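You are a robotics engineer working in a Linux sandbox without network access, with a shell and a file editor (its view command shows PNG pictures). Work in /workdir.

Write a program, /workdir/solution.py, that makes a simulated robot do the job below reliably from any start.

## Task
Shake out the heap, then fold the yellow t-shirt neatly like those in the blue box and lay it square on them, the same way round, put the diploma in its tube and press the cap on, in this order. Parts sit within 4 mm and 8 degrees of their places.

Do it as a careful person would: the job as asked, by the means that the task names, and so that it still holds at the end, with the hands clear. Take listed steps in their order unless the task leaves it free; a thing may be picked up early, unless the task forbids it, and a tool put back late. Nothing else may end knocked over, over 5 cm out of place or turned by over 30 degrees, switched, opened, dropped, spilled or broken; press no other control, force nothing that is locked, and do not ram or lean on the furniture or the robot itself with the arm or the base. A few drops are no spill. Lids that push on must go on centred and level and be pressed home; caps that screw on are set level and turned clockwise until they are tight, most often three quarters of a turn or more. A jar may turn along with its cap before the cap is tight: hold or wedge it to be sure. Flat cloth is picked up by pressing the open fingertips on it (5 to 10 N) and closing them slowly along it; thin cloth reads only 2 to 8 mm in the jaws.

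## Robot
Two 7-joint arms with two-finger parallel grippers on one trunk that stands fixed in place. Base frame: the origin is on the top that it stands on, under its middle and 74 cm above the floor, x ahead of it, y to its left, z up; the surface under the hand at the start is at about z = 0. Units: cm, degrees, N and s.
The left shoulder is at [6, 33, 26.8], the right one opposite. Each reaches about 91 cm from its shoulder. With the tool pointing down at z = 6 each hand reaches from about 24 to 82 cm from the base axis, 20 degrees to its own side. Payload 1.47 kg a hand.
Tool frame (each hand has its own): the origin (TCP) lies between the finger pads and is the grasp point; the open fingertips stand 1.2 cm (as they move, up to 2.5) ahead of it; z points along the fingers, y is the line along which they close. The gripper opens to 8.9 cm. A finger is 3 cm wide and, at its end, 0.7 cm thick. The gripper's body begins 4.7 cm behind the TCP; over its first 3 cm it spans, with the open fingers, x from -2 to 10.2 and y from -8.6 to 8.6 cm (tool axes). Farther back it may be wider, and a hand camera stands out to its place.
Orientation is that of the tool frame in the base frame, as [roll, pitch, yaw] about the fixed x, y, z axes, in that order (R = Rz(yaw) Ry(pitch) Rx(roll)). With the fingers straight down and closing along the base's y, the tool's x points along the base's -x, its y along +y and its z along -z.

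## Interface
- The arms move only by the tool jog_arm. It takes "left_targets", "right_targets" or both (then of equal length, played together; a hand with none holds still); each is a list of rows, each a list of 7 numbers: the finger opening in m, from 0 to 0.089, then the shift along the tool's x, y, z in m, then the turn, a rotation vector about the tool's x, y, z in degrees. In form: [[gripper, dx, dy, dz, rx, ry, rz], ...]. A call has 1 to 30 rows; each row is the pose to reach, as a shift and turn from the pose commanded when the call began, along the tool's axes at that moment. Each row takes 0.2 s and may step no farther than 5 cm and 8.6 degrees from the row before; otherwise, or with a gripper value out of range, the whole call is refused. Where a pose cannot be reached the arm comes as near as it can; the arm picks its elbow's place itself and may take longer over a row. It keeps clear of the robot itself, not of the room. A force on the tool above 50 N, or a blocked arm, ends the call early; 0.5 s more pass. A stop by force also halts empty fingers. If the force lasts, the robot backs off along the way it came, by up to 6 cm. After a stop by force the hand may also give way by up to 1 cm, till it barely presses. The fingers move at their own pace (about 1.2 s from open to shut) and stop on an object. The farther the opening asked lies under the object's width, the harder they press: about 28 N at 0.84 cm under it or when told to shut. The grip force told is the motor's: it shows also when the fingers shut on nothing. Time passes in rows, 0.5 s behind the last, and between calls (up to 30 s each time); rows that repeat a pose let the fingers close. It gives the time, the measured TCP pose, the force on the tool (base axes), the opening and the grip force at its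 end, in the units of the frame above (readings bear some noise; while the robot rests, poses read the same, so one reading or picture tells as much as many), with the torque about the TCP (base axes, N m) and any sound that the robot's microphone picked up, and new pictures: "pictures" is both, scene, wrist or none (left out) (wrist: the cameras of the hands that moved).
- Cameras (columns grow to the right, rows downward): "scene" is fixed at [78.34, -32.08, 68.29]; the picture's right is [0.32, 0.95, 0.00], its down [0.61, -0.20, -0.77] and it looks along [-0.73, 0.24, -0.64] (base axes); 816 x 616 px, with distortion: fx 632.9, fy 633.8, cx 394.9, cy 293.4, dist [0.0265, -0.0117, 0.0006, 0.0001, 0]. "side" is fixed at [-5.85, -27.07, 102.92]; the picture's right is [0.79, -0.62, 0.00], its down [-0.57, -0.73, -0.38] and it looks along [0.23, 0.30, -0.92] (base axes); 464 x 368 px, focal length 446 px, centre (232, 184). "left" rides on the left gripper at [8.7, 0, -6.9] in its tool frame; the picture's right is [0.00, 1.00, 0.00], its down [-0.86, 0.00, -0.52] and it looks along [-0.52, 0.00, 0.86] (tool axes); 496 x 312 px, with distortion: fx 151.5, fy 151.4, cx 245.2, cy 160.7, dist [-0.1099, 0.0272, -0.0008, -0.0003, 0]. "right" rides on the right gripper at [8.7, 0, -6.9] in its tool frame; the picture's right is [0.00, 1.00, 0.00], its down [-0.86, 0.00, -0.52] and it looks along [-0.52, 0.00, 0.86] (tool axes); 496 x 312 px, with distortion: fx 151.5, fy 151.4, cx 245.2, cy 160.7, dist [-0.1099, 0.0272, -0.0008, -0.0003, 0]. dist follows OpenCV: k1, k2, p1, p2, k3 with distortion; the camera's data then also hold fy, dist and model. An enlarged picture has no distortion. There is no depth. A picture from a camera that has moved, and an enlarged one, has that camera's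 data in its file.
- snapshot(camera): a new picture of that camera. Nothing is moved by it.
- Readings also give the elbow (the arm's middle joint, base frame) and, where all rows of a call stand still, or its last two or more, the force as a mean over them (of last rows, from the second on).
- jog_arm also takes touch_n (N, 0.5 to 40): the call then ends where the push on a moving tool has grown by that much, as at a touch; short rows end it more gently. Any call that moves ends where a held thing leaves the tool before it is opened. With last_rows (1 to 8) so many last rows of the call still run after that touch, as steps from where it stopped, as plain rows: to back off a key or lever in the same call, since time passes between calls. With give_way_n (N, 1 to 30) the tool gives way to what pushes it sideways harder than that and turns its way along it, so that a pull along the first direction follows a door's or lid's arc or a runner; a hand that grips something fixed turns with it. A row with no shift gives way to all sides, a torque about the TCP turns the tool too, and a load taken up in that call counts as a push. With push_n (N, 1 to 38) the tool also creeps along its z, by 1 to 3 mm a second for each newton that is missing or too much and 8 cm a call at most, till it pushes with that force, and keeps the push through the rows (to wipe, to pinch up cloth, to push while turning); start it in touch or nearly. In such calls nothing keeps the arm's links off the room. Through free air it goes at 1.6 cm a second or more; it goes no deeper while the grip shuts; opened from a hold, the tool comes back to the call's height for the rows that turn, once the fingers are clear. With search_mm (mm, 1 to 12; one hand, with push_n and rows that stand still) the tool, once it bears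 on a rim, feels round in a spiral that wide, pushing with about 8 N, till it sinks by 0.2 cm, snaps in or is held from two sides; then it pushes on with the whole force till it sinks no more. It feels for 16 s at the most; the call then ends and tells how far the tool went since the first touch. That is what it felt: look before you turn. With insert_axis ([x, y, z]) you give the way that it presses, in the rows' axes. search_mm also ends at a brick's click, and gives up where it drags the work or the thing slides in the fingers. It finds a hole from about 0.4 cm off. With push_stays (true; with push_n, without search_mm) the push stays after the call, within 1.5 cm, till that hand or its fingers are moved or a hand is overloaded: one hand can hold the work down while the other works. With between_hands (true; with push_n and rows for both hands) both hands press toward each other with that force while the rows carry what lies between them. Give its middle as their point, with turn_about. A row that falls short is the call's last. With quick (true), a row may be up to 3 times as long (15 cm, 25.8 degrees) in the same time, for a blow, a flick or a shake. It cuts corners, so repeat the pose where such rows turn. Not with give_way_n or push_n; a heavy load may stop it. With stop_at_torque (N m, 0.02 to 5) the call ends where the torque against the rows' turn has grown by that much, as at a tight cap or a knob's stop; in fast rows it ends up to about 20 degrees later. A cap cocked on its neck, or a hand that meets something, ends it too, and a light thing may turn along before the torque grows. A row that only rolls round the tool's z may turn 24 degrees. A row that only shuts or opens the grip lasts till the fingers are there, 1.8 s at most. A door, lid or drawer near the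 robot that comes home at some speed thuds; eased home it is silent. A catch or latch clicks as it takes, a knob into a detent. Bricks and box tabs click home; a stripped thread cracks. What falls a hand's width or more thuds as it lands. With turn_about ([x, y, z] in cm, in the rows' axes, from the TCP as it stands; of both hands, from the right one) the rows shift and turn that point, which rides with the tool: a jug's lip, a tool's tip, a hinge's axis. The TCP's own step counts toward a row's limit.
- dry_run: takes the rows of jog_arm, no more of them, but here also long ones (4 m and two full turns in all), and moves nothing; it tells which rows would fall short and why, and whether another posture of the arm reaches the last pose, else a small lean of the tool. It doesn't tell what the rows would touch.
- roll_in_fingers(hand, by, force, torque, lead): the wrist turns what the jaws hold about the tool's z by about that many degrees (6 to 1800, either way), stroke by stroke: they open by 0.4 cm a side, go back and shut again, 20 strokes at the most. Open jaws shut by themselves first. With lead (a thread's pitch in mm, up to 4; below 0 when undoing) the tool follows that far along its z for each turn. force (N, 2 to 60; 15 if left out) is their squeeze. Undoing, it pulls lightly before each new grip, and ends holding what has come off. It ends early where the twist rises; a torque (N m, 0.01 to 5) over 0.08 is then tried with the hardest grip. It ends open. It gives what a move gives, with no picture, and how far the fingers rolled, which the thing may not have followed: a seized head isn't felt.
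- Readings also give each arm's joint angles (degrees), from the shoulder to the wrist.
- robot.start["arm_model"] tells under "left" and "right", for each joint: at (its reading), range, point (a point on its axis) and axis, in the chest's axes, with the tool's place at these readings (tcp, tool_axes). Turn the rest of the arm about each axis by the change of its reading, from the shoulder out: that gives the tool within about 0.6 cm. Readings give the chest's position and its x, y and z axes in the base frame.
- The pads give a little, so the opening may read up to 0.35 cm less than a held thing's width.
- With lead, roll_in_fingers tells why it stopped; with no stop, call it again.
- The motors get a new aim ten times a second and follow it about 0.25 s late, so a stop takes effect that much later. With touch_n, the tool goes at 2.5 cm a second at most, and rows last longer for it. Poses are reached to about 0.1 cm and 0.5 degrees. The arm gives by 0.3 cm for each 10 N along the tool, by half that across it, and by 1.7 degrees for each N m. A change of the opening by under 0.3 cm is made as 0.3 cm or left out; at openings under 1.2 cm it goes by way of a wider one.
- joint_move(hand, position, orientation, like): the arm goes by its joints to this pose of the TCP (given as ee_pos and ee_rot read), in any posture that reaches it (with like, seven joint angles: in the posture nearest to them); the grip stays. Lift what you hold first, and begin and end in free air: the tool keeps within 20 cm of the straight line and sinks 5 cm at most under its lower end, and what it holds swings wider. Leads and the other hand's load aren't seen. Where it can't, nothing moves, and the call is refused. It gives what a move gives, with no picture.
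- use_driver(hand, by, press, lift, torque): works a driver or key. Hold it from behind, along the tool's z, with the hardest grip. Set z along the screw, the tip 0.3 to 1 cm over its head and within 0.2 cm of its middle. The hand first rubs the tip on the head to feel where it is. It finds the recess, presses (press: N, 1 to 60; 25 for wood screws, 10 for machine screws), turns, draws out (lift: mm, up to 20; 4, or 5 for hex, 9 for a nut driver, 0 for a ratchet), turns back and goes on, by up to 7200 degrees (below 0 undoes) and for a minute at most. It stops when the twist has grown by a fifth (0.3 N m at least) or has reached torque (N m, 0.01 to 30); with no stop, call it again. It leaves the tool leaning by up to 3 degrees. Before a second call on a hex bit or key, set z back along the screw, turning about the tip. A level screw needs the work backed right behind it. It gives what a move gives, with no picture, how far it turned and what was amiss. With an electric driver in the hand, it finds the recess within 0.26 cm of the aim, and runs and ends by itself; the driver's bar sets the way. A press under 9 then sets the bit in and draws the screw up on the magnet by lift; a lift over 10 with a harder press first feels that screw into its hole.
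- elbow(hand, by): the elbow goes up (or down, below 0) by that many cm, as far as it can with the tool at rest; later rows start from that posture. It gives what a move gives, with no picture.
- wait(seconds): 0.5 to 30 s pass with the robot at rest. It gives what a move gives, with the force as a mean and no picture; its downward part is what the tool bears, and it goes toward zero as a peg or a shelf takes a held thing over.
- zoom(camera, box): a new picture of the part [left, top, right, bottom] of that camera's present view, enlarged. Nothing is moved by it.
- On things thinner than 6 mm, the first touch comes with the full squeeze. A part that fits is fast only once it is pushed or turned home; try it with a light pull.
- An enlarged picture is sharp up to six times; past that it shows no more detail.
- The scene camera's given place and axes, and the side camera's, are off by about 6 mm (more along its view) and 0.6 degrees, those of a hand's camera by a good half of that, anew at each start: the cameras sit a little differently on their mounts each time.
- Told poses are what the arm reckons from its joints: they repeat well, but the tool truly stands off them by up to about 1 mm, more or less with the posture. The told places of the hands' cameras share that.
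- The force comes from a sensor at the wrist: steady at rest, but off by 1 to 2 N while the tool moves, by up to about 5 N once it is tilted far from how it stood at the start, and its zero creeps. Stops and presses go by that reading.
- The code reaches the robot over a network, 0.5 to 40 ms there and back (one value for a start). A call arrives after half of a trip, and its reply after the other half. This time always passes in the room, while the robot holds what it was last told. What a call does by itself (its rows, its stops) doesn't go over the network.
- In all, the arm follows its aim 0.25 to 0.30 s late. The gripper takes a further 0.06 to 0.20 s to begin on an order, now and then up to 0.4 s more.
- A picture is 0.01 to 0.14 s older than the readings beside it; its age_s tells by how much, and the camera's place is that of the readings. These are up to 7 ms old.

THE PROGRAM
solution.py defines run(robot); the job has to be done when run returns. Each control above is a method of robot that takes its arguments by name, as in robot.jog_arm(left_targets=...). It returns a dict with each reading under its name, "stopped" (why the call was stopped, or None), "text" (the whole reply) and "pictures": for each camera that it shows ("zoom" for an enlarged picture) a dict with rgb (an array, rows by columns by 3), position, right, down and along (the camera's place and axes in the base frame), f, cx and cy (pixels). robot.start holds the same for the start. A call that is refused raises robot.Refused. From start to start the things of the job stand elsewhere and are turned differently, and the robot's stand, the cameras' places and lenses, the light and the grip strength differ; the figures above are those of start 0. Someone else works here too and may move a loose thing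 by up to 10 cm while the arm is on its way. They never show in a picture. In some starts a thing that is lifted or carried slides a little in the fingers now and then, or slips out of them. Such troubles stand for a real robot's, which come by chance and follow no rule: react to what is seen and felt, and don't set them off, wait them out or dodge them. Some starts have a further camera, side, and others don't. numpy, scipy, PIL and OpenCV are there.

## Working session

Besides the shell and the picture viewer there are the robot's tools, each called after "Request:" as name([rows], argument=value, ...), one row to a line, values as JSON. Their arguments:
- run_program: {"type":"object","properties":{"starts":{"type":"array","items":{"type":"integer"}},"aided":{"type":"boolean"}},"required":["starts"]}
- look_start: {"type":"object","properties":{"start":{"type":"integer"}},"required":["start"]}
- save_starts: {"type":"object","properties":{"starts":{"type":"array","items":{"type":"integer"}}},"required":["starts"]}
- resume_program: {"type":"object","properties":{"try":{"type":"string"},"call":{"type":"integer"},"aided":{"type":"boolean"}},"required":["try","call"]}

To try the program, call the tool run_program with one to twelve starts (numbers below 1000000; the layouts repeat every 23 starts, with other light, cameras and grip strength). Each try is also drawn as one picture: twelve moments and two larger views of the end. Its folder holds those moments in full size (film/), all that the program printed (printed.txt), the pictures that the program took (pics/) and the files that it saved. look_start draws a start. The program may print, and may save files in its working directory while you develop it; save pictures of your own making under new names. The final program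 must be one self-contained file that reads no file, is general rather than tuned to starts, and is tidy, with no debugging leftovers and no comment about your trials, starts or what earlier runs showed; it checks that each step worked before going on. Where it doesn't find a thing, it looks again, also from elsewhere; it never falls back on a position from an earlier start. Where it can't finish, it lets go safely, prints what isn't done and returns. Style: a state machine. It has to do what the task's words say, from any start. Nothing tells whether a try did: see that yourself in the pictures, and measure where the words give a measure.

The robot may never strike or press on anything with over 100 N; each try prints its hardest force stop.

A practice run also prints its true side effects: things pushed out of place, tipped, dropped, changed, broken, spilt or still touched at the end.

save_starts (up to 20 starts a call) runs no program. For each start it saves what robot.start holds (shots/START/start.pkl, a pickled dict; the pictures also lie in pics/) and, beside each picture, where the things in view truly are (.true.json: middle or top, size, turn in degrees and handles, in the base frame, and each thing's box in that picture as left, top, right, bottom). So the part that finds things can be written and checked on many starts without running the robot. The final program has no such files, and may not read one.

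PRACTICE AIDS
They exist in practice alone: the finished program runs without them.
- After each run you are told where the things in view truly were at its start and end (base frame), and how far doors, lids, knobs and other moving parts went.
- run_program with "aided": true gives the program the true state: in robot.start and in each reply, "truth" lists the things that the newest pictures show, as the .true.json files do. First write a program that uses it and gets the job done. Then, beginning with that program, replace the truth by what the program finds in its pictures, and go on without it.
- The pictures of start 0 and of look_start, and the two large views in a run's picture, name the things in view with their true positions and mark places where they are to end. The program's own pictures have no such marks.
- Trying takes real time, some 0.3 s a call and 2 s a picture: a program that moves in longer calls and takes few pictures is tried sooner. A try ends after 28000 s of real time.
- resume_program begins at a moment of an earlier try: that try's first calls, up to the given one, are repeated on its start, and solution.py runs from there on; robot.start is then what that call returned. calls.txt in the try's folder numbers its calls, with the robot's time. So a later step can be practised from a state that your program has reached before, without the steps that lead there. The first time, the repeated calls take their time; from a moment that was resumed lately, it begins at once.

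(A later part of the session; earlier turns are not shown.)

View /workdir/v/a.png

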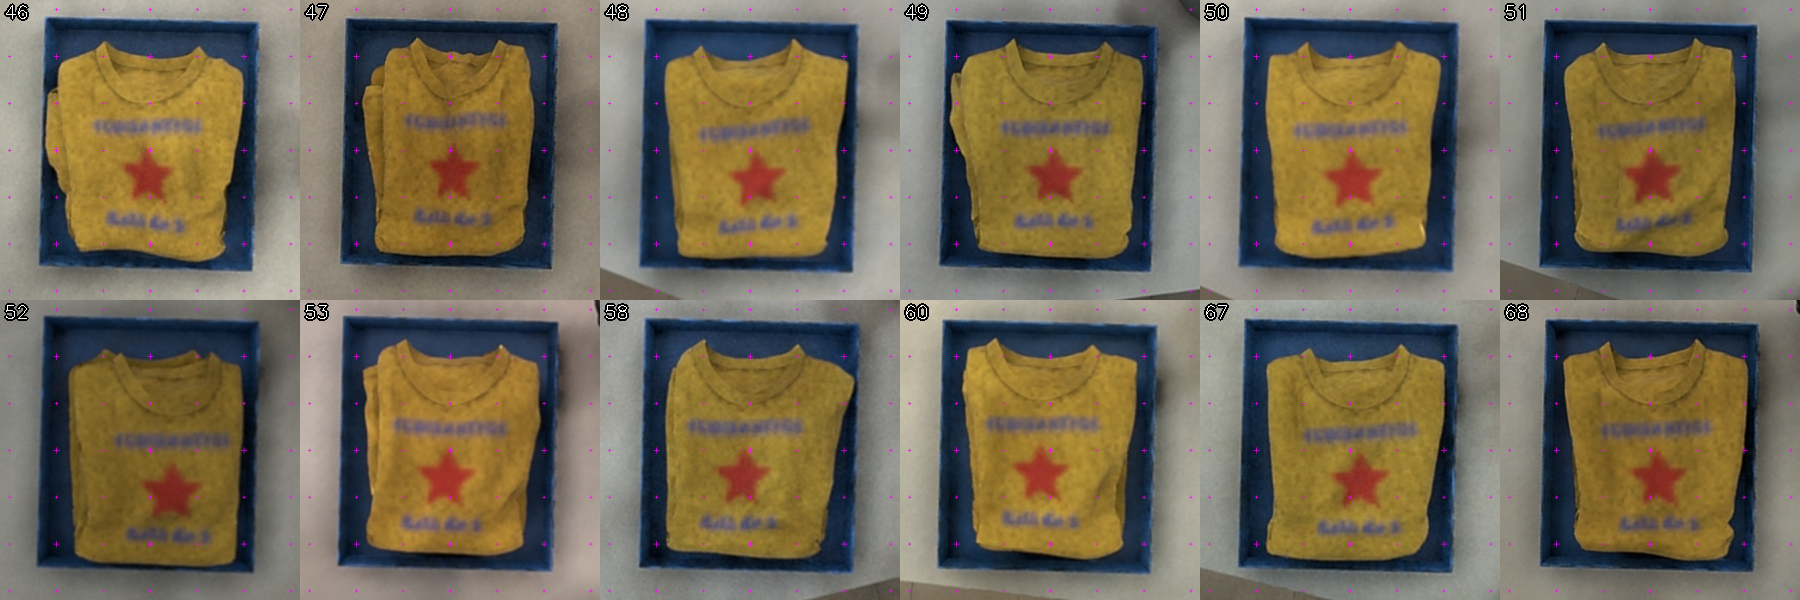

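```bash
cd /workdir; cat src/d_job.py
```

```text
# ---------------------------------------------------------------- the job

# Places that belong to the robot: the camera's lookout between the arms and the left hand's rest.
LOOKOUT = np.array([24.0, -4.0, 51.0])
REST = np.array([44.0, 22.0, 28.0])
ASIDE = {"left": np.array([48.0, 36.0, 26.0]), "right": np.array([46.0, -38.0, 28.0])}
FEET = [((0, 0), 5.0), ((3.5, 0), 3.2), ((6, 33), 9.5), ((6, -33), 9.5)]
BOARD_TOP, PILE_TOP = 0.6, 4.6
# The shirt is pinched this far from its middle line to fold a side, and this far below its collar to halve it.
SIDE_FOLD, WAIST_FOLD = 7.8, 22.0
# The least opening that the jaws show with one layer of cloth pinched, with both of a hem, of the body, and with a side under it.
ONE_LAYER, HEM_LAYERS, BOTH_LAYERS, FOLDED_LAYERS = 0.1, 0.265, 0.335, 0.59


class Job:
    """The states of the job, each of which returns the next, and the skills that they share."""

    def __init__(self, robot):
        self.robot = robot
        self.hands = Hands(robot)
        self.undone = ["shirt", "diploma", "cap"]
        self.visits = collections.Counter()
        self.found, self.close_ups = {}, []
        self.clutter = np.zeros((0, 4))
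        self.white = self.board = self.site = self.pile = self.pile_size = None
        self.shirt = self.spine = self.sides = None
        self.hem_toward, self.let_go_at = 0.0, []
        self.folds = self.misses = 0
        self.remedies = itertools.cycle([self.shake_out, self.spread])

    # ------------------------------------------------------------ looking

    def snapshot(self, camera):
        return self.robot.snapshot(camera=camera)["pictures"][camera]

    def enlarge(self, middle, reach):
        picture = self.snapshot("right")
        size = np.array(picture["rgb"].shape[1::-1])
        pixels = project(picture, np.array([middle + reach * heading(a) for a in range(0, 360, 20)]))
        half = size * min(1.0, (np.ptp(pixels, axis=0) / size).max()) / 2
        centre = np.clip((pixels.min(0) + pixels.max(0)) / 2, half, size - half)
        box = np.r_[centre - half, centre + half].astype(int).tolist()
        return self.robot.zoom(camera="right", box=box)["pictures"]["zoom"]

    def look(self, camera, reach, sides, tilt=22, z=0.0):
        """An enlarged picture of what lies under the right hand's camera at a place."""
        def routes(side):
            R = lean(side + 180, tilt) @ upright(side)
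            leg = {"right": Goal(camera - R @ CAMERA_IN_TOOL + FINGERTIP * R[:, 2], OPEN, (side,),
                                 tilt=-tilt * heading(side), give=0)}
            if norm(self.hands.tip("left") - REST) > 4:
                leg["left"] = Goal(REST, sides=(-90, -30, 30))
            return self.hands.routes_to(leg)

        self.hands.move(*self.hands.plan(route for side in sides for route in routes(side)))
        return self.enlarge(at(camera, z), reach)

    def see_shirt(self):
        """The shirt on the table in front of the robot, or None."""
        for shift, reach in [((0, 0), 27), ((0, 0), 36), ((10, -14), 36), ((6, 14), 36)]:
            camera = LOOKOUT + [*shift, 0]
            chart = Chart(self.look(camera, reach, (90, 60), 15), self.white, at(camera, 0.6), reach + 8)
            for mask in chart.cloth():
                if chart.grid[mask][:, 0].mean() > -5 and chart.seen[chart.morph(mask, cv2.MORPH_DILATE, 1)].all():
                    return Garment(chart, mask)
        return None

    def see_pile(self, near, z):
        """The shirt on top in the blue box."""
        for shift in [(0, 0), (0, -8), (-6, 6), (-8, -6)]:
            camera = at(near[:2] + shift, 42)
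            chart = Chart(self.look(camera, 23, (150, 180, 120), z=z), self.white, at(camera, z), 28, 6)
            for mask in chart.cloth():
                around, top = chart.morph(mask, cv2.MORPH_DILATE, 3) & ~mask, Garment(chart, mask)
                if chart.blue[around].mean() > 0.3 and chart.seen[around].all() and top.star is not None:
                    return top
        raise Trouble("the pile of shirts is not in sight")

    def find_round_things(self, near, things):
        for shift in [(-7, 0), (-9, 9), (-5, -9), (3, 0)]:
            picture = self.look(at(near[:2] + shift, 44), 22, (20, 60, -20))
            for thing in things:
                top = find_round(Chart(picture, self.white, at(near, thing.top), 22, 8), thing)
                if top is not None:
                    self.found[thing] = top
                    things = [t for t in things if t is not thing]
            self.mind_things()
            if not things:
                return
        raise Trouble(f"the {things[0].name} is not in sight")

    def locate(self, thing):
        """The centre of a thing's top, from close views with the camera on opposite sides."""
        for _ in range(3):
            above, now = at(self.found[thing], max(thing.top + 5, 10)), self.hands.pose("right")[3]
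            sides = sorted(range(-150, 180, 45), key=lambda side: abs(wrap(side - now)))
            way = self.hands.plan([*route, {"right": Goal(above + rise * UP, OPEN, (side + 180,), give=0)}]
                                  for rise in (0, 8) for side in sides
                                  for route in self.hands.routes_to({"right": Goal(above + rise * UP, OPEN, (side,), give=0)}, 2))
            self.close_ups = []
            for legs in (way[:-1], way[-1:]):
                self.hands.move(*legs)
                self.close_ups.append(Chart(self.enlarge(self.found[thing], 4.5), self.white, self.found[thing], 5, 24))
            tops = [find_round(chart, thing) for chart in self.close_ups]
            print("   located", thing.name, *[t if t is None else np.round(t, 2).tolist() for t in tops])  # DEV
            if all(top is not None for top in tops) and norm(tops[0] - tops[1]) < 2:
                self.found[thing] = np.mean(tops, axis=0)
                return self.found[thing]
            self.find_round_things(self.found[thing], [thing])
        raise Trouble(f"the {thing.name} cannot be made out")

    def mind_things(self, *ignored):
        """Tells the planner what stands on the table."""
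        balls = [(*top[:2], z, thing.width / 2 + (0.9 if z < 4 else 0.4))
                 for thing, top in self.found.items() if thing not in ignored for z in np.arange(top[2] - 1.3, 0, -2.5)]
        if self.pile:
            balls += [(*self.pile(across, up, -1), 4.0) for across in (-9, 0, 9) for up in (-11, -4, 4, 11)]
        self.hands.things = np.r_[self.clutter, np.reshape(balls, (-1, 4))]

    def choose_site(self, low_things):
        """Where the shirt can lie flat, collar to the left, with room for the hands' cameras beside its waist."""
        tall = [(*p, r) for p, r in FEET] + [(*top[:2], thing.width / 2 + 1.2) for thing, top in self.found.items()]
        spots = np.array(tall + [(*p[:2], r) for p, r in low_things])
        middles = np.array([(x, y, 0.0) for x in np.arange(16, 34, 0.7) for y in range(-10, 11)])
        sites = []
        for angle in (90, 93, 96):
            across, up = Frame(np.zeros(3), angle).local(spots * [1, 1, 0] - middles[:, None])
            across = np.abs(across)
            body = np.maximum(across - HALF_WIDTH + 0.6, np.maximum(-up, up + 0.4 + 0.2 * across) - LENGTH / 2 + 1.2)
            sleeves = np.hypot(across - 16.5, up - 10) - 4
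            cameras = np.hypot(across - 16, up + 3) - 3.5 + 99 * (np.arange(len(spots)) >= len(tall))
            crowd = np.exp((spots[:, 2] - np.min([body, sleeves, cameras], axis=0)) / 0.8).sum(1)
            sites.append((crowd.min(), Frame(middles[crowd.argmin()], angle)))
        return min(sites, key=lambda site: site[0])[1]

    def hanging_front(self):
        """The side (1: away from the robot) on which a shirt hung up by its sleeves has the front of its lower half."""
        chart = hanging_chart(self.snapshot("scene"), *map(self.hands.tip, HANDS))
        return np.sign(chart.camera[2]) * (1 if shows_front(chart) else -1)

    # ------------------------------------------------------------ handling cloth

    def on_board(self, point):
        return cv2.pointPolygonTest(self.board, point[:2].tolist(), False) >= 0

    def clear_spot(self, grip):
        """A grip's spot, drawn inward until the fingers clear the board and the camera post."""
        corners = np.array([(a, b * (grip.opening / 2 + 1)) for a in (-1.8, 0, 1.8) for b in (-1, 1)])
        for depth in np.arange(0, 7, 0.25) * np.sign(self.site.local(grip.spot)[0]):
            spot = grip.spot - depth * self.site.across
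            if norm(spot) > 10.5 and not any(map(self.on_board, Frame(spot, grip.outward + grip.askew)(*corners.T))):
                return spot
        return grip.spot

    def check_hold(self):
        if any(self.hands.width(h) < ONE_LAYER for h in HANDS):
            raise Trouble("the cloth is not in the fingers")

    def dangles(self):
        """Whether the shirt hangs from one hand alone."""
        return [self.hands.tip(h)[2] > 10 for h in self.hands.holding()] == [True]

    def pinch(self, choices, legs_after, thickness, deeper=np.zeros(3)):
        """Pinches the cloth at the first choice ({hand: Grip}) that the arms can go on from; gives that way on."""
        def routes(grips):
            above, down = {}, {}
            for hand, grip in grips.items():
                spot, closing = self.clear_spot(grip), grip.outward + grip.askew
                above[hand] = Goal(spot + 10 * UP, grip.opening, (closing + 90, closing - 90), play=grip.play, tilt=grip.tilt)
                down[hand] = Goal(spot + 0.6 * UP, play=grip.play, tilt=grip.tilt, level=1.5, square=grip.square)
            shut = {hand: replace(goal, opening=0, steady=True) for hand, goal in down.items()}
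            return ([*route, down, shut, *legs_after(grips)] for route in self.hands.routes_to(above, 4))

        first, self.misses = self.misses % len(choices), self.misses + 1
        way = self.hands.plan(route for grips in choices[first:] + choices[:first] for route in routes(grips))
        count = len(way) - len(legs_after(choices[0]))
        self.hands.move(*way[:count - 1])
        poses = {h: self.hands.pose(h) for h in way[count - 1]}
        for last in (False, False, True):
            self.hands.play({h: [pose * np.r_[[1] * 6, share] for share in (1, 1, 1, 1, 0.8, 0.6, 0.4, 0, 0, 0)]
                             for h, pose in poses.items()}, push_n=8)
            if last or min(map(self.hands.width, HANDS)) > thickness:
                break
            self.hands.play({h: [pose * np.r_[[1] * 6, share] + np.r_[0.7 * UP, 0, 0, 0, 0] for share in (0, 0, 1, 1, 1)]
                             for h, pose in poses.items()})
            poses = {h: pose + np.r_[deeper, 0, 0, 0, 0] for h, pose in poses.items()}
        self.hands.trail.clear()
        self.check_hold()
        self.misses = 0
        return way[count:]

    def hold_up(self, pairs, height, longest, *pinching, later=lambda away: []):
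        """Lifts the shirt by one of some pairs of grips and draws it taut across the table.

        Gives half the span, and the direction on the table that has come to point away from the robot."""
        site = self.site

        def lift(grips):
            left, right = (grips[h].spot for h in HANDS)
            middle, spin = (left + right) / 2, wrap(site.angle - azimuth(left - right))
            half = np.clip(norm(left - right) / 2 - 1, 10, 15)
            return [{h: Goal(at(grip.spot + 0.25 * (site(6, -2) - middle), 16), 0, play=40) for h, grip in grips.items()},
                    pair(0.3 * middle + 0.7 * site(6, -3, height), site.angle - spin / 2, half, spin=spin / 2, play=40),
                    pair(site(6, -3, height), site.angle, half, spin=spin / 2, play=40), *later(heading(site.angle - spin - 90))]

        choices = [{h: replace(grip, askew=off) for h, grip in zip(HANDS, grips)} for grips in pairs for off in (0, 90)]
        way = self.pinch(choices, lift, *pinching)
        away = heading(azimuth(self.hands.tip("left") - self.hands.tip("right")) - 90)
        self.hands.move(*way[:3])
        self.hands.go({h: Goal(site(6, s * longest / 2 - 3, height), play=20, tilt=self.hands.pose(h)[4:6], give=12)
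                       for h, s in zip(HANDS, (1, -1))}, pace=1, touch_n=2.0)
        self.check_hold()
        return norm(self.hands.tip("left") - self.hands.tip("right")) / 2, away

    def shake(self, strokes):
        slack = {h: self.hands.pose(h) - np.r_[s * self.site.up, 0, 0, 0, 0] for h, s in zip(HANDS, (1, -1))}
        self.hands.play({h: [pose + np.r_[lift * UP, 0, 0, 0, 0] for lift in (7, 7, 0, 0) * strokes]
                         for h, pose in slack.items()}, quick=True)

    @staticmethod
    def slide_off(leg, outward, stroke, opening=2.5):
        """The legs that wipe the opened fingers off the cloth's edges after a last leg."""
        return [{h: replace(goal, tip=goal.tip + far * heading(outward[h]) + rise * UP, opening=opening, spin=0, drift=1)
                 for h, goal in leg.items()} for far, rise in ((stroke, 0.3), (stroke + 0.5, 4))]

    def lay(self, way, pace):
        """Follows a way that ends with the two legs of slide_off."""
        self.hands.move(*way[:-2], pace=pace)
        self.spy()  # DEV
        self.hands.grip(HANDS, way[-1]["right"].pose[6])
        self.hands.follow(way[-2:], 1.5)

    # ------------------------------------------------------------ handling the round things

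    def hover(self, *places, **options):
        """Takes the right hand's fingertips through places without turning them; tells whether a touch ended it."""
        return self.hands.move(*({"right": Waypoint(np.r_[place, self.hands.pose("right")[3:]], 0)} for place in places), **options)

    def check_grip(self, thing):
        if abs(self.hands.width("right") - thing.width + 0.1) > 0.45:
            raise Trouble(f"the {thing.name} is not in the fingers")

    def take(self, thing, spot, carried_to):
        """Grips a thing with the fingertips at a spot, lifts it straight up and carries it level to a place."""
        self.mind_things(thing)
        above = {"right": Goal(spot + 4 * UP, thing.width + 1.8, play=90, give=0)}
        legs = [{"right": Goal(place, opening, steady=True)} for place, opening in
                [(spot, None), (at(spot, carried_to[2]), thing.width - thing.squeeze), (carried_to, None)]]
        way = self.hands.plan([*route, *legs] for route in self.hands.routes_to(above, 4))
        self.hands.move(*way[:-3])
        if self.hands.move(way[-3], touch_n=4) and self.hands.tip("right")[2] > spot[2] + 0.5:
            raise Trouble(f"the fingers met something above the {thing.name}")
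        self.hands.grip(["right"], thing.width - thing.squeeze, after=2)
        self.hands.trail.clear()
        self.check_grip(thing)
        self.hands.move(*way[-2:], pace=2.5)
        self.check_grip(thing)

    def press(self, force, **options):
        """Pushes the right hand along its fingers; tells whether a snap was heard."""
< truncated lines 263-299 >
...:
            return self.check_stack if self.visits["stack"] else self.survey
        self.hands.settle(REST)
        self.spine, length = shirt.spine(self.site.angle)
        self.show()  # DEV
        if self.spine:
            sides = self.sides = np.array([shirt.sides(self.spine, -drop) for drop in (7, 14, 21, 28, length - 5)])
            flat, folded = (sides[2:] > HALF_WIDTH - 2.5).all(0), (np.abs(sides - SIDE_FOLD - 1.2) < 3.2).all(0)
            if folded.all() and sides.max() < SIDE_FOLD + 1.9 + 0.6 * (self.folds - 2):
                return self.measure_pile
            if (flat | folded).all() and not (flat.all() and sides[2:].mean() < HALF_WIDTH - 0.9):
                return self.fold_far_side if flat[0] or sides.max(0).argmax() == 0 else self.fold_near_side
        misfit, self.hem_toward = shirt.hem(self.hem_toward)
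        print("   hem", round(self.hem_toward), round(misfit, 2), round(shirt.chart.area(shirt.mask)))  # DEV
        if shirt.lies_open and self.visits["shake_out"]:
            just_spread = abs(wrap(self.hem_toward - self.site.angle)) > 135
            return next(self.remedies) if just_spread or self.misses else self.spread
        return self.spread if shirt.openness > 0.35 and misfit < 1.7 and self.let_go_at else self.shake_out

    def shake_out(self):
        """Lifts a heap by two far ends, or an open shirt by its chest, shakes it and lays its lower half print up."""
        site, shirt = self.site, self.shirt
        if shirt.lies_open:
            half, away = self.hold_up(shirt.chest_grips(self.hem_toward + 180), 38, 32, BOTH_LAYERS)
            front = np.sign(away @ heading(self.hem_toward)) * (-1 if shirt.star is None else 1)
        else:
            pairs = [sorted(grips, key=lambda grip: -grip.spot @ site.up) for grips in shirt.far_grips(self.let_go_at)[:4]]
            half, _ = self.hold_up(pairs, 38 if self.visits["shake_out"] == 1 else 46, 52, ONE_LAYER)
            front = self.hanging_front()
        print("   front", front, round(2 * half))  # DEV
        way = self.hands.plan([pair(site(0.5 + front * across, -2, z), site.angle, half * taut, play=40, drift=2) for across, z, taut in
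                               [(5.5, 38, 0.98), (7, 32, 0.96), (4.8, 25.5, 0.95), (-0.5, 20, 0.92), (-8.5, 9, 0.82)]]
                              for half in (half, 0.85 * half))
        self.hands.move(way[0], pace=2.5)
        self.shake(2)
        self.spy()  # DEV
        self.hands.move(*way[1:], pace=3)
        self.hands.grip(HANDS, 4.0)
        self.hem_toward, self.let_go_at = site.angle - 90 * front, [self.hands.tip(h) for h in HANDS]
        return self.assess

    def draw_out(self):
        """Lets a shirt that has slipped from one hand hang from the other, and lays it out down to its farthest corner."""
        hand, = self.hands.holding()
        line = Frame(self.site(1, -3), self.site.angle + (6 if hand == "left" else 186))
        first, *rest = [{hand: Goal(line(0, up, z), 0, play=60, tilt=tilt * line.up, drift=3),
                         other(hand): Goal(ASIDE[other(hand)], 3, play=60)}
                        for up, z, tilt in [(-5, 42, 5), (-22, 53, 35), (-16, 45, 25), (0, 27, 0), (19, 7, -15), (24, 2, -20)]]
        self.let_go_at = []
        self.hands.put_back(down_to=25)
        self.hands.move(*self.hands.plan([*route, *rest] for route in self.hands.routes_to(first)), pace=3.5)
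        self.hands.grip([hand], 4.0)
        return self.assess

    def spread(self):
        """Lifts the shirt by the corners of its hem and lays it flat, print up."""
        site, shirt = self.site, self.shirt
        face = -1 if shirt.lies_open and shirt.star is None else 1
        pairs = [sorted(shirt.end_grips(self.hem_toward, inset), key=lambda grip: -grip.spot @ heading(site.angle - off))
                 for inset, off in [(1.8, 30), (1.8, -30), (3.5, 30)]]

        def legs(away, half=13.5):
            spin = -90 * face * np.sign(away @ heading(self.hem_toward))
            path = [(0, 45, 0), (8, 46, 0), (22.5, 45, 20), (21, 40.5, 20), (14, 35, 20), (0, 22, 15), (-13, 7, 0), (-19, 1, 0)]
            lay = [pair(site(0, up, z), site.angle + spin * min(i + 1, 3) / 3, half, spin=spin / 3 * (i < 3),
                        play=40, tilt=-tilt * site.up, drift=3 if i < 2 else 1) for i, (up, z, tilt) in enumerate(path)]
            return lay + self.slide_off(lay[-1], dict.fromkeys(HANDS, site.angle + 180), 1.0)

        half, away = self.hold_up(pairs, 44, 36, HEM_LAYERS, -1.2 * heading(self.hem_toward), later=legs)
        self.shake(1)
        self.lay(self.hands.plan(legs(away, min(half, 14.6) - slack) for slack in (0.4, 1.0)), 2.8)
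        self.hem_toward, self.let_go_at, self.folds = site.angle + 180, [], 0
        return self.assess

    def fold_far_side(self):
        return self.fold_side(1, np.median(self.sides[:, 1]))

    def fold_near_side(self):
        return self.fold_side(-1, np.median(self.sides[:, 0]))

    def fold_side(self, side, opposite):
        """Lifts the shirt along a fold line until that side hangs, and lays it back with the side tucked under.

        Once the opposite side is folded, this one is made the narrower the wider that came out."""
        spine, second = self.spine, opposite < HALF_WIDTH - 3
        line = side * (SIDE_FOLD + second * (0.4 - np.clip(opposite - SIDE_FOLD, 0, 1)))
        start, drag = (13.2, 0.3) if second else (15, 1.3)
        outward = spine.angle - side * 90
        ups = dict(zip(HANDS, (-4.7, 2.5 - self.shirt.reach(spine.turned(180), -line))))
        grips = {h: Grip(spine(line, up), spine.angle - 90, play=8) for h, up in ups.items()}
        path = [(3, 7, 0), (start, 14.5, 0), (start, 12, 0), (8, 6.3, 10), (3, 3, 20), (-drag, 1.3, 20)]
        legs = [{h: Goal(spine(line - side * back, up + 0.015 * (up + LENGTH / 2), z), 0, play=15, give=30,
                         tilt=tilt * heading(outward), drift=0.7) for h, up in ups.items()} for back, z, tilt in path]
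        legs += self.slide_off(legs[-1], dict.fromkeys(HANDS, outward), 1.5)
        way = self.pinch([grips], lambda _: legs, BOTH_LAYERS)
        self.hands.move(*way[:2], pace=2.2)
        self.check_hold()
        self.lay(way[2:], 1.8)
        self.folds += 1
        return self.assess

    def measure_pile(self):
        """Measures the top shirt in the box; its star lies nearer its fold than its collar."""
        top = self.see_pile(at(GATE, 0) - [28, 0, 0], PILE_TOP)
        self.pile, self.pile_size = top.box(azimuth(top.cells.mean(0) - top.star))
        self.mind_things()
        print("   pile", *np.round([*self.pile.origin[:2], self.pile.angle, *self.pile_size, *self.pile.local(top.star)], 1))  # DEV
        return self.stack

    def stack(self):
        """Lifts the strip by its waist, which halves it, carries it to the box and lays it on the pile."""
        strip, (width, length) = self.shirt.box(self.spine.angle)
        pile, bite, drag = self.pile, 7.0, 1.5
        waist = Frame(strip(0, length / 2 - WAIST_FOLD), strip.angle)
        half, hang, end = width / 2 - 2.3, WAIST_FOLD - bite / 2, (bite - WAIST_FOLD) / 2 - 0.6
        grips = {h: Grip(waist(s * half, 0, 0.5), waist.angle, bite, tilt=s * tilt * waist.across, play=12, square=True)
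                 for h, s, tilt in zip(HANDS, (1, -1), (30, 15))}
        first, last = waist.angle - 90, pile.angle - 90
        path = [(waist(0, 1, 11), first, 30), (waist(0, 2, hang + 5), first, 30),
                (GATE + [12, 4, -4], 0, 45), (GATE + [-6, -1, -4], 0, 60), (GATE + [-18, 0, -4], last / 2, 65)]
        path += [(pile(0, end + back, PILE_TOP + z), last, tilt) for back, z, tilt in [
            (hang + drag, hang + 3, 57), (hang + drag, hang, 54), (hang / 2 + 0.7 * drag, hang / 2 + 0.8, 50), (4, 4.8, 47), (0, 1.3, 44)]]
        legs, before = [], first
        for i, (middle, direction, outward) in enumerate(path):
            leg = pair(middle, direction, half, opening=0, spin=direction - before, play=25, give=20,
                       tilt=-15 * heading(direction), drift=4 * (0 < i < 5))
            leg["left"].tilt = outward * heading(azimuth(GATE + [8, -1, 0] - leg["left"].tip) if i > 3 else direction)
            leg["left"].poise = 8 if 1 < i < 6 else 0.8
            leg["left"].spin += 15 * (i > 7)
            leg["left"].tip = leg["left"].tip - 1.1 * UP * (0 < i < 8)
            legs.append(leg)
            before = direction
        for leg, tilt in zip(legs[-3:], (15, 30, 40)):
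            leg["right"].tilt = leg["right"].tilt - tilt * pile.up
        legs += self.slide_off(legs[-1], {"left": pile.angle - 140, "right": pile.angle + 180}, 3.0, 3.0)
        self.look(LOOKOUT, 27, (90, 60), 15)
        way = self.pinch([grips], lambda _: legs, FOLDED_LAYERS)
        self.spy()  # DEV
        for count in (2, 4):
            self.hands.move(*way[:count], pace=2.5)
            self.spy()  # DEV
            self.check_hold()
            legs = legs[count:]
            way = self.hands.revise(legs, way[count:])
        self.lay(way, 1.5)
        return self.check_stack

    def check_stack(self):
        """Compares the outline of the pile, with the shirt on it, with the one from before."""
        top = self.see_pile(self.pile.origin, PILE_TOP + 1.4)
        frame, size = top.box(self.pile.angle)
        overhang = np.abs(self.pile.local(top.edge)).max(1) - self.pile_size / 2
        print("   RESULT", np.round([*self.pile.local(frame.origin), wrap(frame.angle - self.pile.angle), *size, *overhang, frame.local(top.collar(frame.angle))[0], *frame.local(top.star)], 1).tolist())  # DEV
        self.spy()  # DEV
        if overhang.max() < 3.5 and abs(frame.angle - self.pile.angle) < 8 and frame.local(top.star)[1] < 0:
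            self.undone.remove("shirt")
        return self.check_tube

    def check_tube(self):
        """Measures where the tube stands and looks whether the diploma is in it."""
        self.locate(TUBE)
        if min(chart.pale[chart.near(find_round(chart, TUBE), 1.3)].mean() for chart in self.close_ups) < 0.1:
            return self.insert_diploma
        self.found[DIPLOMA] = at(self.found[DIPLOMA], SOCKET_TOP)
        self.mind_things()
        self.undone.remove("diploma")
        return self.put_cap_on

    def insert_diploma(self):
        """Lifts the diploma by its top end and lowers it into the tube, feeling for the mouth."""
        tube, diploma = self.found[TUBE], self.locate(DIPLOMA)
        below = DIPLOMA.top - BOARD_TOP - 2.4
        self.take(DIPLOMA, diploma - 2.4 * UP, tube + (below + 2.5) * UP)
        axes = self.hands.frame("right")[1]
        for off in [(0, 0), (0.5, 0), (-0.5, 0), (0, 0.4), (0, -0.4), (1, 0), (-1, 0), (1.5, 0), (-1.5, 0)]:
            mouth = tube + axes[:, :2] @ off
            self.hover(mouth + (below + 1.5) * UP)
            if not self.hover(mouth + (below - 2.5) * UP, pace=1, touch_n=3):
                break
            self.hover(mouth + (below + 2.5) * UP)
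        else:
            raise Trouble("the diploma does not go into the tube")
        self.hover(tube + 0.4 * UP, pace=1, touch_n=8)
        self.check_grip(DIPLOMA)
        self.hands.grip(["right"], 4.5)
        self.hover(self.hands.tip("right") + 5 * UP)
        return self.check_tube

    def put_cap_on(self):
        """Sets the cap on the tube's neck, feeling for it if it lands on the rim, and presses it home."""
        tube, cap = self.found[TUBE], self.locate(CAP)
        self.take(CAP, at(cap, 0.4 + BOARD_TOP * self.on_board(cap)), tube + 3 * UP)
        self.hover(tube + 1.5 * UP)
        self.hover(tube - 2 * UP, pace=0.3, touch_n=3)
        on_rim = self.hands.tip("right")[2] > TUBE.top - 0.25
        snapped = self.press(26, **{"search_mm": 8} if on_rim else {})
        print("   snapped", snapped, on_rim)  # DEV
        self.hands.grip(["right"], 6.5)
        self.hover(self.hands.tip("right") + 6 * UP)
        return self.check_cap if snapped else self.press_cap

    def press_cap(self):
        """Presses on the top of a cap that was not heard to snap on."""
        if self.cap_height() > CAP_RISE / 2:
            self.press(30)
            self.hands.grip(["right"], 2.2)
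        self.hover(self.found[TUBE] + 4 * UP)
        return self.check_cap

    def check_cap(self):
        height = self.cap_height()
        self.hover(self.found[TUBE] + 12 * UP)
        if abs(height - CAP_RISE) > 0.35:
            return self.press_cap if height > CAP_RISE else self.put_cap_on
        self.undone.remove("cap")
        return None

    def let_go(self):
        """Puts back what is held, unless it is cloth on the table, opens the fingers and takes the hands clear."""
        if all(self.hands.tip(h)[0] > 0 and self.hands.tip(h)[2] < 10 and not self.hands.opening[h] for h in HANDS):
            self.hands.trail.clear()
        for step in (self.hands.put_back, self.hands.open_up, lambda: self.look(LOOKOUT, 27, (90, 60), 15),
                     lambda: self.hands.limber_up(REST)):
            try:
                self.hands.rest()
                self.mind_things()
                step()
            except (Trouble, self.robot.Refused) as trouble:
                print("while letting go:", trouble)


# For each state: how often it may be entered, and the states that follow a trouble and the last allowed visit.
STATES = {
    "survey": (3, "survey", None),
    "assess": (30, "assess", "check_tube"),
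    "shake_out": (12, "assess", "check_tube"),
    "draw_out": (6, "assess", "check_tube"),
    "spread": (8, "assess", "check_tube"),
    "fold_far_side": (6, "assess", "check_tube"),
    "fold_near_side": (6, "assess", "check_tube"),
    "measure_pile": (4, "assess", "check_tube"),
    "stack": (4, "assess", "check_tube"),
    "check_stack": (3, "check_stack", "check_tube"),
    "check_tube": (8, "check_tube", None),
    "insert_diploma": (5, "check_tube", None),
    "put_cap_on": (6, "check_cap", None),
    "press_cap": (4, "check_cap", None),
    "check_cap": (8, "check_cap", None),
}
UNDONE = {"shirt": "the t-shirt is not folded neatly on the pile", "diploma": "the diploma is not in its tube",
          "cap": "the cap is not pressed on"}


def run(robot):
    job = Job(robot)
    name = "survey"
    while name:
        most, after_trouble, after_last = STATES[name]
        job.visits[name] += 1
        if job.visits[name] > most:
            name = after_last
            continue
        _keep(job, name)  # DEV
        try:
            following = getattr(job, name)()
            name = following and following.__name__
        except (Trouble, robot.Refused) as trouble:
            print(f"EXC {name}: {trouble}")
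            if name in ("shake_out", "spread", "stack") and job.dangles():
                name = "draw_out"
            else:
                job.let_go()
                name = after_trouble
    for part in job.undone:
        print("Not done:", UNDONE[part])
```

```bash
cd /workdir; cat src/b_hands.py
```

```text
# ---------------------------------------------------------------- moving the hands

@dataclass
class Goal:
    """Where the lowest point of the fingertips is to go, and how freely the hand may stand there."""
    tip: np.ndarray
    opening: float = None
    sides: tuple = ()       # compass directions that the hand's camera side may take
    spin: float = 0.0       # without sides: the turn since the goal before
    play: float = 0.0       # how far the hand may be turned off that
    tilt: tuple = (0, 0)    # the wished lean of the hand's body
    give: float = 36.0      # how far the lean may differ from that
    level: float = 0.0      # how much it matters that both fingertips are equally high
    square: bool = False    # the hand may lean only in ways that keep them so
    poise: float = 0.8      # how much it matters that the elbow is up
    drift: float = 0.0      # how far the hands of this leg may shift together
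    steady: bool = False    # the hand keeps the turn and lean that it has

    def poses(self, turns, opening):
        """The poses for camera sides and leans, and how much the fingertips' slant counts against each."""
        poses = np.c_[np.tile(self.tip, (len(turns), 1)), turns, np.full(len(turns), opening)]
        if self.square:
            sides = np.c_[np.cos(np.radians(poses[:, 3])), np.sin(np.radians(poses[:, 3]))]
            poses[:, 4:6] = sides * (sides * poses[:, 4:6]).sum(1, keepdims=True)
        R = frames(poses)[1]
        poses[:, 2] += np.abs(R[:, 2, :2]) @ [1.5, opening / 2 + 0.6]
        return poses, 10 * self.level * R[:, 2, 1]


@dataclass
class Waypoint:
    pose: np.ndarray
    side: float
    elbow_first: bool = False


@dataclass
class Branch:
    """One hand's way so far in a search."""
    q: np.ndarray
    way: list
    cost: float = 0.0
    room: float = 99.0
    balls: np.ndarray = None


DEBUG_PLAN = __import__('os').environ.get('DP')  # DEV
# The gap between the right arm's foot and the camera post, by which that hand gets behind the robot.
GATE = np.array([4.0, -14.0, 33.0])
# Where both arms have the most room.
MIDDLE = np.array([27.0, 0.0, 28.0])
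LEANS = np.array([(0, 0)] + [r * heading(a)[:2] for r in (0.45, 1.0) for a in range(0, 360, 45)])


def pair(middle, direction, half, **freedom):
    """A leg for both hands, the left one in a direction from their middle."""
    return {h: Goal(middle + s * half * heading(direction), **freedom) for h, s in zip(HANDS, (1, -1))}


def row_count(changes, shift, angle):
    """How many rows some changes of pose take, at so many cm and degrees a row."""
    return 1 + int(max(max((norm(d[:3]) + 0.045 * norm(d[4:6])) / shift, (abs(d[3]) + norm(d[4:6])) / angle) for d in changes))


def crowding(room):
    return 2 * np.maximum(0, 3 - room) ** 2 + 60 * np.maximum(0, 1 - room)


class Hands:
    """Plans and plays the motions of both hands and keeps the newest readings."""

    def __init__(self, robot):
        self.robot = robot
        self.last = robot.start
        self.arms = {hand: Arm(robot.start, hand) for hand in HANDS}
        self.opening = {hand: min(OPEN, self.width(hand)) for hand in HANDS}
        self.side = dict.fromkeys(HANDS, 0.0)
        self.things = np.zeros((0, 4))
        self.trail = []

    def width(self, hand):
        return self.last[hand + "_width"]

    def joints(self, hand):
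        return np.radians(self.last[hand + "_joint angles"])

    def frame(self, hand):
        return (np.array(self.last[hand + "_ee_pos"], float),
                Rotation.from_euler("xyz", self.last[hand + "_ee_rot"], degrees=True).as_matrix())

    def pose(self, hand):
        p, R = self.frame(hand)
        toward, angle = azimuth(-R[:, 2]), np.degrees(np.arctan2(norm(R[:2, 2]), -R[2, 2]))
        side = self.side[hand] + wrap(azimuth(lean(toward, -angle) @ R[:, 0]) - self.side[hand])
        return np.r_[p + FINGERTIP * R[:, 2], side, angle * heading(toward)[:2], self.opening[hand]]

    def tip(self, hand):
        return self.pose(hand)[:3]

    def choices(self, hand, branch, goal):
        """The poses that meet a goal, with the camera side that each stands for and its cost."""
        arm, before = self.arms[hand], branch.way[-1].pose
        twist = -arm.mirror * np.degrees(branch.q[6]) - wrap(azimuth(goal.tip - arm.base) - azimuth(before[:3] - arm.base))
        sides = [before[3] + wrap(twist + side - before[3]) - twist for side in goal.sides] or [branch.way[-1].side + goal.spin]
        opening = before[6] if goal.opening is None else goal.opening
        found = []
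        for side, off in itertools.product(sides, (0, -0.5, 0.5, -1, 1) if goal.play else (0,)):
            yaw = side + off * goal.play
            for share in (LEANS if goal.give else LEANS[:1]) @ turn(UP, yaw)[:2, :2].T:
                found.append((yaw, *(goal.tilt[:2] + goal.give * share), side, 3 * off ** 2 + 4 * share @ share))
        found = np.array([(*before[3:6], branch.way[-1].side, 0)] if goal.steady else found)
        poses, slant = goal.poses(found[:, :3], opening)
        return poses, found[:, 3], found[:, 4] + (((poses - before)[:, 3:6] / [130, 45, 45]) ** 2).sum(1) + slant ** 2

    def extend(self, hand, branches, goal, steps):
        """For each branch, its best few continuations to the goal, with the elbow as it is or raised first."""
        arm = self.arms[hand]
        if goal is None:
            return [[replace(b, way=b.way + b.way[-1:], balls=arm.balls(b.q[None], b.way[-1].pose[6]))] for b in branches]
        batches = []
        for i, (branch, raised, sag) in enumerate(zip(branches, *arm.elbow_up(np.array([b.q for b in branches])))):
            poses, sides, cost = self.choices(hand, branch, goal)
            for lift, q, extra in [(False, branch.q, goal.poise * sag), (True, raised, 2.0)][:1 + (goal.poise * sag > 1.2)]:
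                batches.append((poses, sides, cost + extra,
                                *(np.repeat([v], len(poses), 0) for v in (i, lift, q, branch.way[-1].pose))))
        poses, sides, cost, parent, lift, q, first = map(np.concatenate, zip(*batches))
        q, balls, margins = arm.sweep(q, first, poses, steps, self.things)
        room = margins.min((1, 2))
        cost = cost + crowding(room)
        grown = []
        for i, b in enumerate(branches):
            best = [k for side in np.unique(sides[parent == i])
                    for k in sorted(np.flatnonzero((parent == i) & (sides == side)), key=cost.__getitem__)[:14]]
            grown.append([Branch(q[k], b.way + [Waypoint(poses[k], sides[k], lift[k])], b.cost + cost[k],
                                 min(b.room, room[k]), balls[k]) for k in best])
        return grown

    def search(self, legs, least):
        """Rough waypoints through the legs ({hand: Goal} each), or None if all leave less than the least room."""
        beam = [(0.0, 99.0, *(Branch(self.joints(h), [Waypoint(self.pose(h), self.pose(h)[3])]) for h in HANDS))]
        for leg in legs:
            far = max(max(norm(leg[h].tip - b.way[-1].pose[:3]), abs(leg[h].spin) / 5, 30 * bool(leg[h].sides))
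                      for h, b in zip(HANDS, beam[0][2:]) if h in leg)
            steps, grown = int(np.clip(far / 4 + 1, 3, 12)), []
            for i, hand in enumerate(HANDS):
                distinct = {id(state[2 + i]): state[2 + i] for state in beam}
                grown.append(dict(zip(distinct, self.extend(hand, list(distinct.values()), leg.get(hand), steps))))
            kinds = {}
            for shared, room, left, right in beam:
                lefts, rights = grown[0][id(left)], grown[1][id(right)]
                a, b = (np.array([branch.balls for branch in group], np.float32) for group in (lefts, rights))
                apart = gaps(a[:, None], RADII, b[None], RADII).min(-1)
                for (i, j), cost in np.ndenumerate(shared + crowding(apart)):
                    state = cost, min(room, apart[i, j], lefts[i].room, rights[j].room), lefts[i], rights[j]
                    if state[1] > least:
                        kinds.setdefault(tuple(round(b.way[-1].side) for b in state[2:]), []).append(state)
            beam = [state for states in kinds.values()
                    for state in sorted(states, key=self.total)[:max(1, 6 // len(kinds))]]
            beam = sorted(beam, key=self.total)[:8]
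            if not beam:
                if DEBUG_PLAN: print('      dead', {h: np.round(g.tip, 1).tolist() for h, g in leg.items()})  # DEV
                return None
            if DEBUG_PLAN: print('      leg', *[(np.round(b.way[-1].pose).astype(int).tolist(), np.degrees(b.q).round().astype(int).tolist(), round(float(b.room),1), why(self.arms[h], b.q, b.way[-1].pose[6], self.things)) for h, b in zip(HANDS, beam[0][2:]) if h in leg], round(beam[0][1],1))  # DEV
        return [{h: b.way[i + 1] for h, b in zip(HANDS, beam[0][2:]) if h in leg} for i, leg in enumerate(legs)]

    def rehearse(self, legs, way, changes):
        """Tries a batch of changes (per leg: a shift, then turn and lean of each hand): poses, shortfalls and room."""
        count = len(changes)
        q = {h: np.tile(self.joints(h), (count, 1)) for h in HANDS}
        now = {h: self.pose(h) for h in HANDS}
        balls = {h: self.arms[h].balls(q[h], now[h][6])[:, None] for h in HANDS}
        planned, poses, margins, costs = dict(now), [], [], []
        for leg, points, change in zip(legs, way, changes.reshape(count, -1, 3, 3).swapaxes(0, 1)):
            balls = {h: b[:, -1:] for h, b in balls.items()}
            steps = row_count([point.pose - planned[h] for h, point in points.items()], 4, 14) + 1
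            planned.update((h, point.pose) for h, point in points.items())
            for h, point in points.items():
                goal, first = leg[h], now[h]
                freedom = np.array([goal.play, goal.give, goal.give]) + 1e-9
                turns = point.pose[3:6] + freedom * change[:, 1 + HANDS.index(h)]
                now[h], slant = goal.poses(np.broadcast_to(first[..., 3:6], turns.shape) if goal.steady else turns, point.pose[6])
                now[h][:, :3] += goal.drift * change[:, 0] * [1, 1, 0.4]
                q[h] = self.arms[h].elbow_up(q[h])[0] if point.elbow_first else q[h]
                q[h], balls[h], margin = self.arms[h].sweep(q[h], first, now[h], steps, self.things)
                used = np.c_[change[:, 0], (now[h][:, 3:6] - [point.side, *goal.tilt[:2]]) / np.maximum(freedom, 1)]
                margins.append(margin.reshape(count, -1))
                costs += [used * (1 + 0.5 * used ** 4), 0.5 * slant[:, None]]
            margins.append(gaps(balls["left"], RADII, balls["right"], RADII))
            poses.append({h: now[h] for h in points})
        margins = np.hstack(margins)
        return poses, np.hstack([np.maximum(0, 2.8 - margins) + 2 * np.maximum(0, 1.8 - margins), *costs]), margins.min(1)

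    def ease(self, legs, way):
        """Works a tight way loose within its goals' freedom: the new waypoints and their room."""
        change = np.zeros(9 * len(legs))
        unit = np.eye(len(change))
        (poses, _, room), best = self.rehearse(legs, way, change[None]), 0
        for _ in range(8):
            if room[best] > 2:
                break
            errors = self.rehearse(legs, way, np.r_[[change], change + 0.03 * unit])[1]
            slopes = (errors[1:] - errors[0]) / 0.03
            steps = [np.linalg.solve(slopes @ slopes.T + damping * unit, slopes @ errors[0]) for damping in 4.0 ** np.arange(7)]
            poses, after, room = self.rehearse(legs, way, change - steps)
            best = np.linalg.norm(after, axis=1).argmin()
            change = change - steps[best]
            if DEBUG_PLAN: print('      ease', norm(after[best]), room[best])  # DEV
            if norm(after[best]) > 0.96 * norm(errors[0]):
                break
        return [{h: replace(point, pose=new[h][best]) for h, point in points.items()} for points, new in zip(way, poses)], room[best]

    def plan(self, routes):
        """Waypoints for the first of the routes (lists of legs) that has ample room, or else the roomiest."""
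        best, room = None, 0.4
        for tried, legs in enumerate(routes):
            way = self.search(legs, room - 4)
            way, found = self.ease(legs, way) if way else (None, 0)
            if found > room:
                best, room = way, found
            if room > max(0.8, 1.7 - 0.2 * tried):
                break
        self.info = f"<{tried} {room:.1f}>"  # DEV
        if best is None:
            print("   refused", [{h[0]: np.round(g.tip).tolist() for h, g in leg.items()} for leg in legs[:4]])  # DEV
            raise Trouble("no clear way for the arms")
        return best

    def revise(self, legs, way):
        """The rest of a planned way, adapted to the postures that the arms have truly come to."""
        way, room = self.ease(legs, way)
        fresh = room < 1.5 and self.search(legs, room - 4)
        fresh, found = self.ease(legs, fresh) if fresh else (way, room)
        self.info = f"<0 {room:.1f}><1 {found:.1f}>"  # DEV
        return fresh if found > room else way

    def ways_out(self, leg, inward):
        """The legs that take low hands up and a share of the way inward, and through the gate as a leg needs it."""
        tips = {h: self.tip(h) for h in HANDS}
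        if tips["left"][0] < -6 and tips["left"][1] < 6:
            legs = [{"left": Goal(np.array([tips["left"][0], GATE[1] - 4, 19]), play=40, tilt=(60, 0), give=22),
                     "right": Goal(at(tips["right"] + [-3, 3, 0], 24), play=20)},
                    {"left": Goal(GATE + [6, 0, -7], play=30, tilt=(50, 0), give=22)}]
        else:
            rise = {h: Goal(at(tip + inward * (tip[0] > -6) * (MIDDLE - tip), 13), max(5, self.opening[h]), play=20, drift=3,
                            tilt=0.5 * self.pose(h)[4:6] + 8 * heading(azimuth(tip - self.arms[h].base))[:2])
                    for h, tip in tips.items() if tip[2] < 9.5}
            legs = [rise] if rise else []
        if "right" in leg and (tips["right"][0] < -6) != (leg["right"].tip[0] < -6):
            legs.append({"right": Goal(GATE, sides=(100,), play=30)})
        return legs, {**tips, **{h: goal.tip for leg in legs for h, goal in leg.items()}}

    def routes_to(self, leg, count=10):
        """Routes through free air to a leg: up and straight there at first, then by ever wider detours."""
        start, tips = self.ways_out(leg, 0.2)
        yield [*start, leg]
        if len(leg) == 2:
            yield from ([*start, *self.circling(tips, leg, early), leg] for early in (False, True))
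        dice = np.random.default_rng(0)
        for width, inward in zip(np.linspace(6, 18, count - 1), itertools.cycle((0.2, 0, 0.4))):
            (start, tips), via = self.ways_out(leg, inward), {}
            for h, goal in leg.items():
                away = heading(azimuth(tips[h] - tips[other(h)]) + dice.uniform(-80, 80))
                place = tips[h] + dice.uniform(0, 1) * (goal.tip - tips[h]) + dice.uniform(0.3, 1) * width * away
                via[h] = Goal(at(place, max(place[2], 21)), sides=goal.sides if dice.random() < 0.5 else (), play=60, drift=6)
            yield [*start, via, leg]

    @staticmethod
    def circling(tips, leg, turn_early):
        """Legs on which the hands go round each other, well apart, to above a leg's goals."""
        ends = np.array([[tips[h] for h in HANDS], [leg[h].tip for h in HANDS]])
        first, last = (wrap(azimuth(left - right) - 90) + 90 for left, right in ends)
        legs = []
        for share in np.linspace(0.15, 0.85, 2 + int(abs(last - first) / 70)):
            middle = 0.6 * np.average(ends.mean(1), 0, [1 - share, share]) + 0.4 * MIDDLE
            legs.append(pair(at(middle, max(middle[2], 24)), first + share * (last - first), 14, play=50, drift=8))
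        for hand, goal in legs[0 if turn_early else -1].items():
            goal.sides = leg[hand].sides
        return legs

    @staticmethod
    def total(state):
        return state[0] + state[2].cost + state[3].cost

    def move(self, *legs, pace=4.5, **options):
        """Goes through waypoints and checks that the hands arrive; tells whether a touch ended it."""
        for way, tolerance in ((legs, 1.2), (legs[-1:], 2.0)):
            if self.follow(way, pace, **options):
                return True
            if all(norm(self.tip(h) - point.pose[:3]) < tolerance for h, point in legs[-1].items()):
                return False
        raise Trouble("a hand fell short of its goal")

    def follow(self, legs, pace, **options):
        """Jogs through waypoints, no faster than pace (cm a row)."""
        now = {hand: self.pose(hand) for hand in HANDS if any(hand in leg for leg in legs)}
        tracks = {hand: [] for hand in now}
        for leg in legs:
            for hand in (hand for hand in leg if leg[hand].elbow_first):
                if self.play(tracks, **options):
                    return True
                tracks = {hand: [] for hand in now}
                self.last = self.robot.elbow(hand=hand, by=30)
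                self.note([hand])  # DEV
            steps = {hand: (leg[hand].pose if hand in leg else pose) - pose for hand, pose in now.items()}
            rows = row_count(steps.values(), pace, 8.3)
            for hand, step in steps.items():
                tracks[hand] += [now[hand] + step * np.r_[[row / rows] * 6, 1] for row in range(1, rows + 1)]
                now[hand] = tracks[hand][-1]
        return self.play(tracks, **options)

    def go(self, *legs, **options):
        return self.move(*self.plan([legs]), **options)

    def play(self, tracks, **options):
        """Jogs through one pose a row; tells whether an asked-for touch ended it."""
        length = max(map(len, tracks.values()), default=0)
        most = 20 if length and any(np.ptp(np.array(track)[:, 3]) > 140 for track in tracks.values()) else 30
        for first in range(0, length, most):
            targets = {}
            for hand, track in tracks.items():
                poses = np.array(track[first:first + most])
                (p, R), (places, turns) = self.frame(hand), frames(poses)
                targets[hand + "_targets"] = np.c_[np.clip(poses[:, 6] / 100, 0, 0.089), (places - p) @ R / 100,
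                                                   Rotation.from_matrix(R.T @ turns).as_rotvec(degrees=True)].tolist()
                self.side[hand], self.opening[hand] = poses[-1, [3, 6]]
            self.last = self.robot.jog_arm(**targets, pictures="none", **options)
            rows = [{h: track[i] for h, track in tracks.items()} for i in range(first, min(length, first + most))]
            behind = [sum(norm(pose[:3] - self.tip(h)) for h, pose in row.items()) for row in rows]
            self.trail += rows[:np.argmin(behind) + 1]
            self.note({h: t[first:first + most][-1] for h, t in tracks.items()})  # DEV
            if self.last["stopped"]:
                if "as was asked" in self.last["stopped"] or "search_mm" in options:
                    return True
                raise Trouble(self.last["stopped"])
        return False

    def grip(self, hands, opening, after=0):
        """Sets the fingers with the hands at rest."""
        self.play({h: [np.r_[self.pose(h)[:6], opening]] * (1 + after) for h in hands})

    def rest(self):
        self.last = self.robot.wait(seconds=0.5)

    def holding(self):
        return [h for h in HANDS if self.width(h) > self.opening[h] + 0.14]

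    def put_back(self, down_to=0.0):
        """Takes whatever is held back along the way that it came, to where it first reached a height."""
        rows = list(itertools.dropwhile(lambda row: max(pose[2] for pose in row.values()) < down_to, self.trail))
        if rows and self.holding():
            self.follow([{h: Waypoint(np.r_[pose[:6], self.opening[h]], 0) for h, pose in row.items()} for row in rows[::2][::-1]], 3)
            del self.trail[[row is rows[0] for row in self.trail].index(True):]

    def open_up(self):
        """Opens the fingers and lifts low hands straight up."""
        self.play({h: [np.r_[self.pose(h)[:6], min(OPEN, self.width(h) + 2.5)]] for h in HANDS})
        low = {h: Waypoint(self.pose(h) + np.r_[5 * UP, 0, 0, 0, 0], 0) for h in HANDS if self.tip(h)[2] < 20}
        self.follow([low] if low else [], 2)

    def limber_up(self, left_place):
        """Takes both hands by their joints to free air in front, ending with the elbows up."""
        for hand, poses in (("left", [(*left_place, -30), (40, 14, 36, -60), (42, 24, 36, 0)]),
                            ("right", [(30, -20, 32, 30), (34, -30, 36, 90), (38, -26, 38, -60)])):
            if self.tip(hand)[2] > 20:
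                any(self.repose(hand, np.r_[pose, 0, 0, OPEN]) for pose in poses)

    def settle(self, left_place):
        """Gives the arms their plain postures back, with the left hand at a place."""
        for hand, pose in zip(HANDS, (np.r_[left_place, -30, 0, 0, OPEN], self.pose("right"))):
            if np.abs(self.arms[hand].plain(*frames(pose[None]))[0] - self.joints(hand))[0, :4].max() > 0.35:
                self.repose(hand, pose)

    def repose(self, hand, pose):
        """Goes by the joints to a pose, ending with the elbow up; tells whether the arm found a way."""
        p, R = frames(pose[None])
        try:
            self.last = self.robot.joint_move(
                hand=hand, position=p[0].tolist(), like=np.degrees(self.arms[hand].plain(p, R)[0][0]).tolist(),
                orientation=Rotation.from_matrix(R[0]).as_euler("xyz", degrees=True).tolist())
        except self.robot.Refused:
            return False
        self.note([hand])  # DEV
        if self.last["stopped"]:
            raise Trouble(self.last["stopped"])
        return True
```

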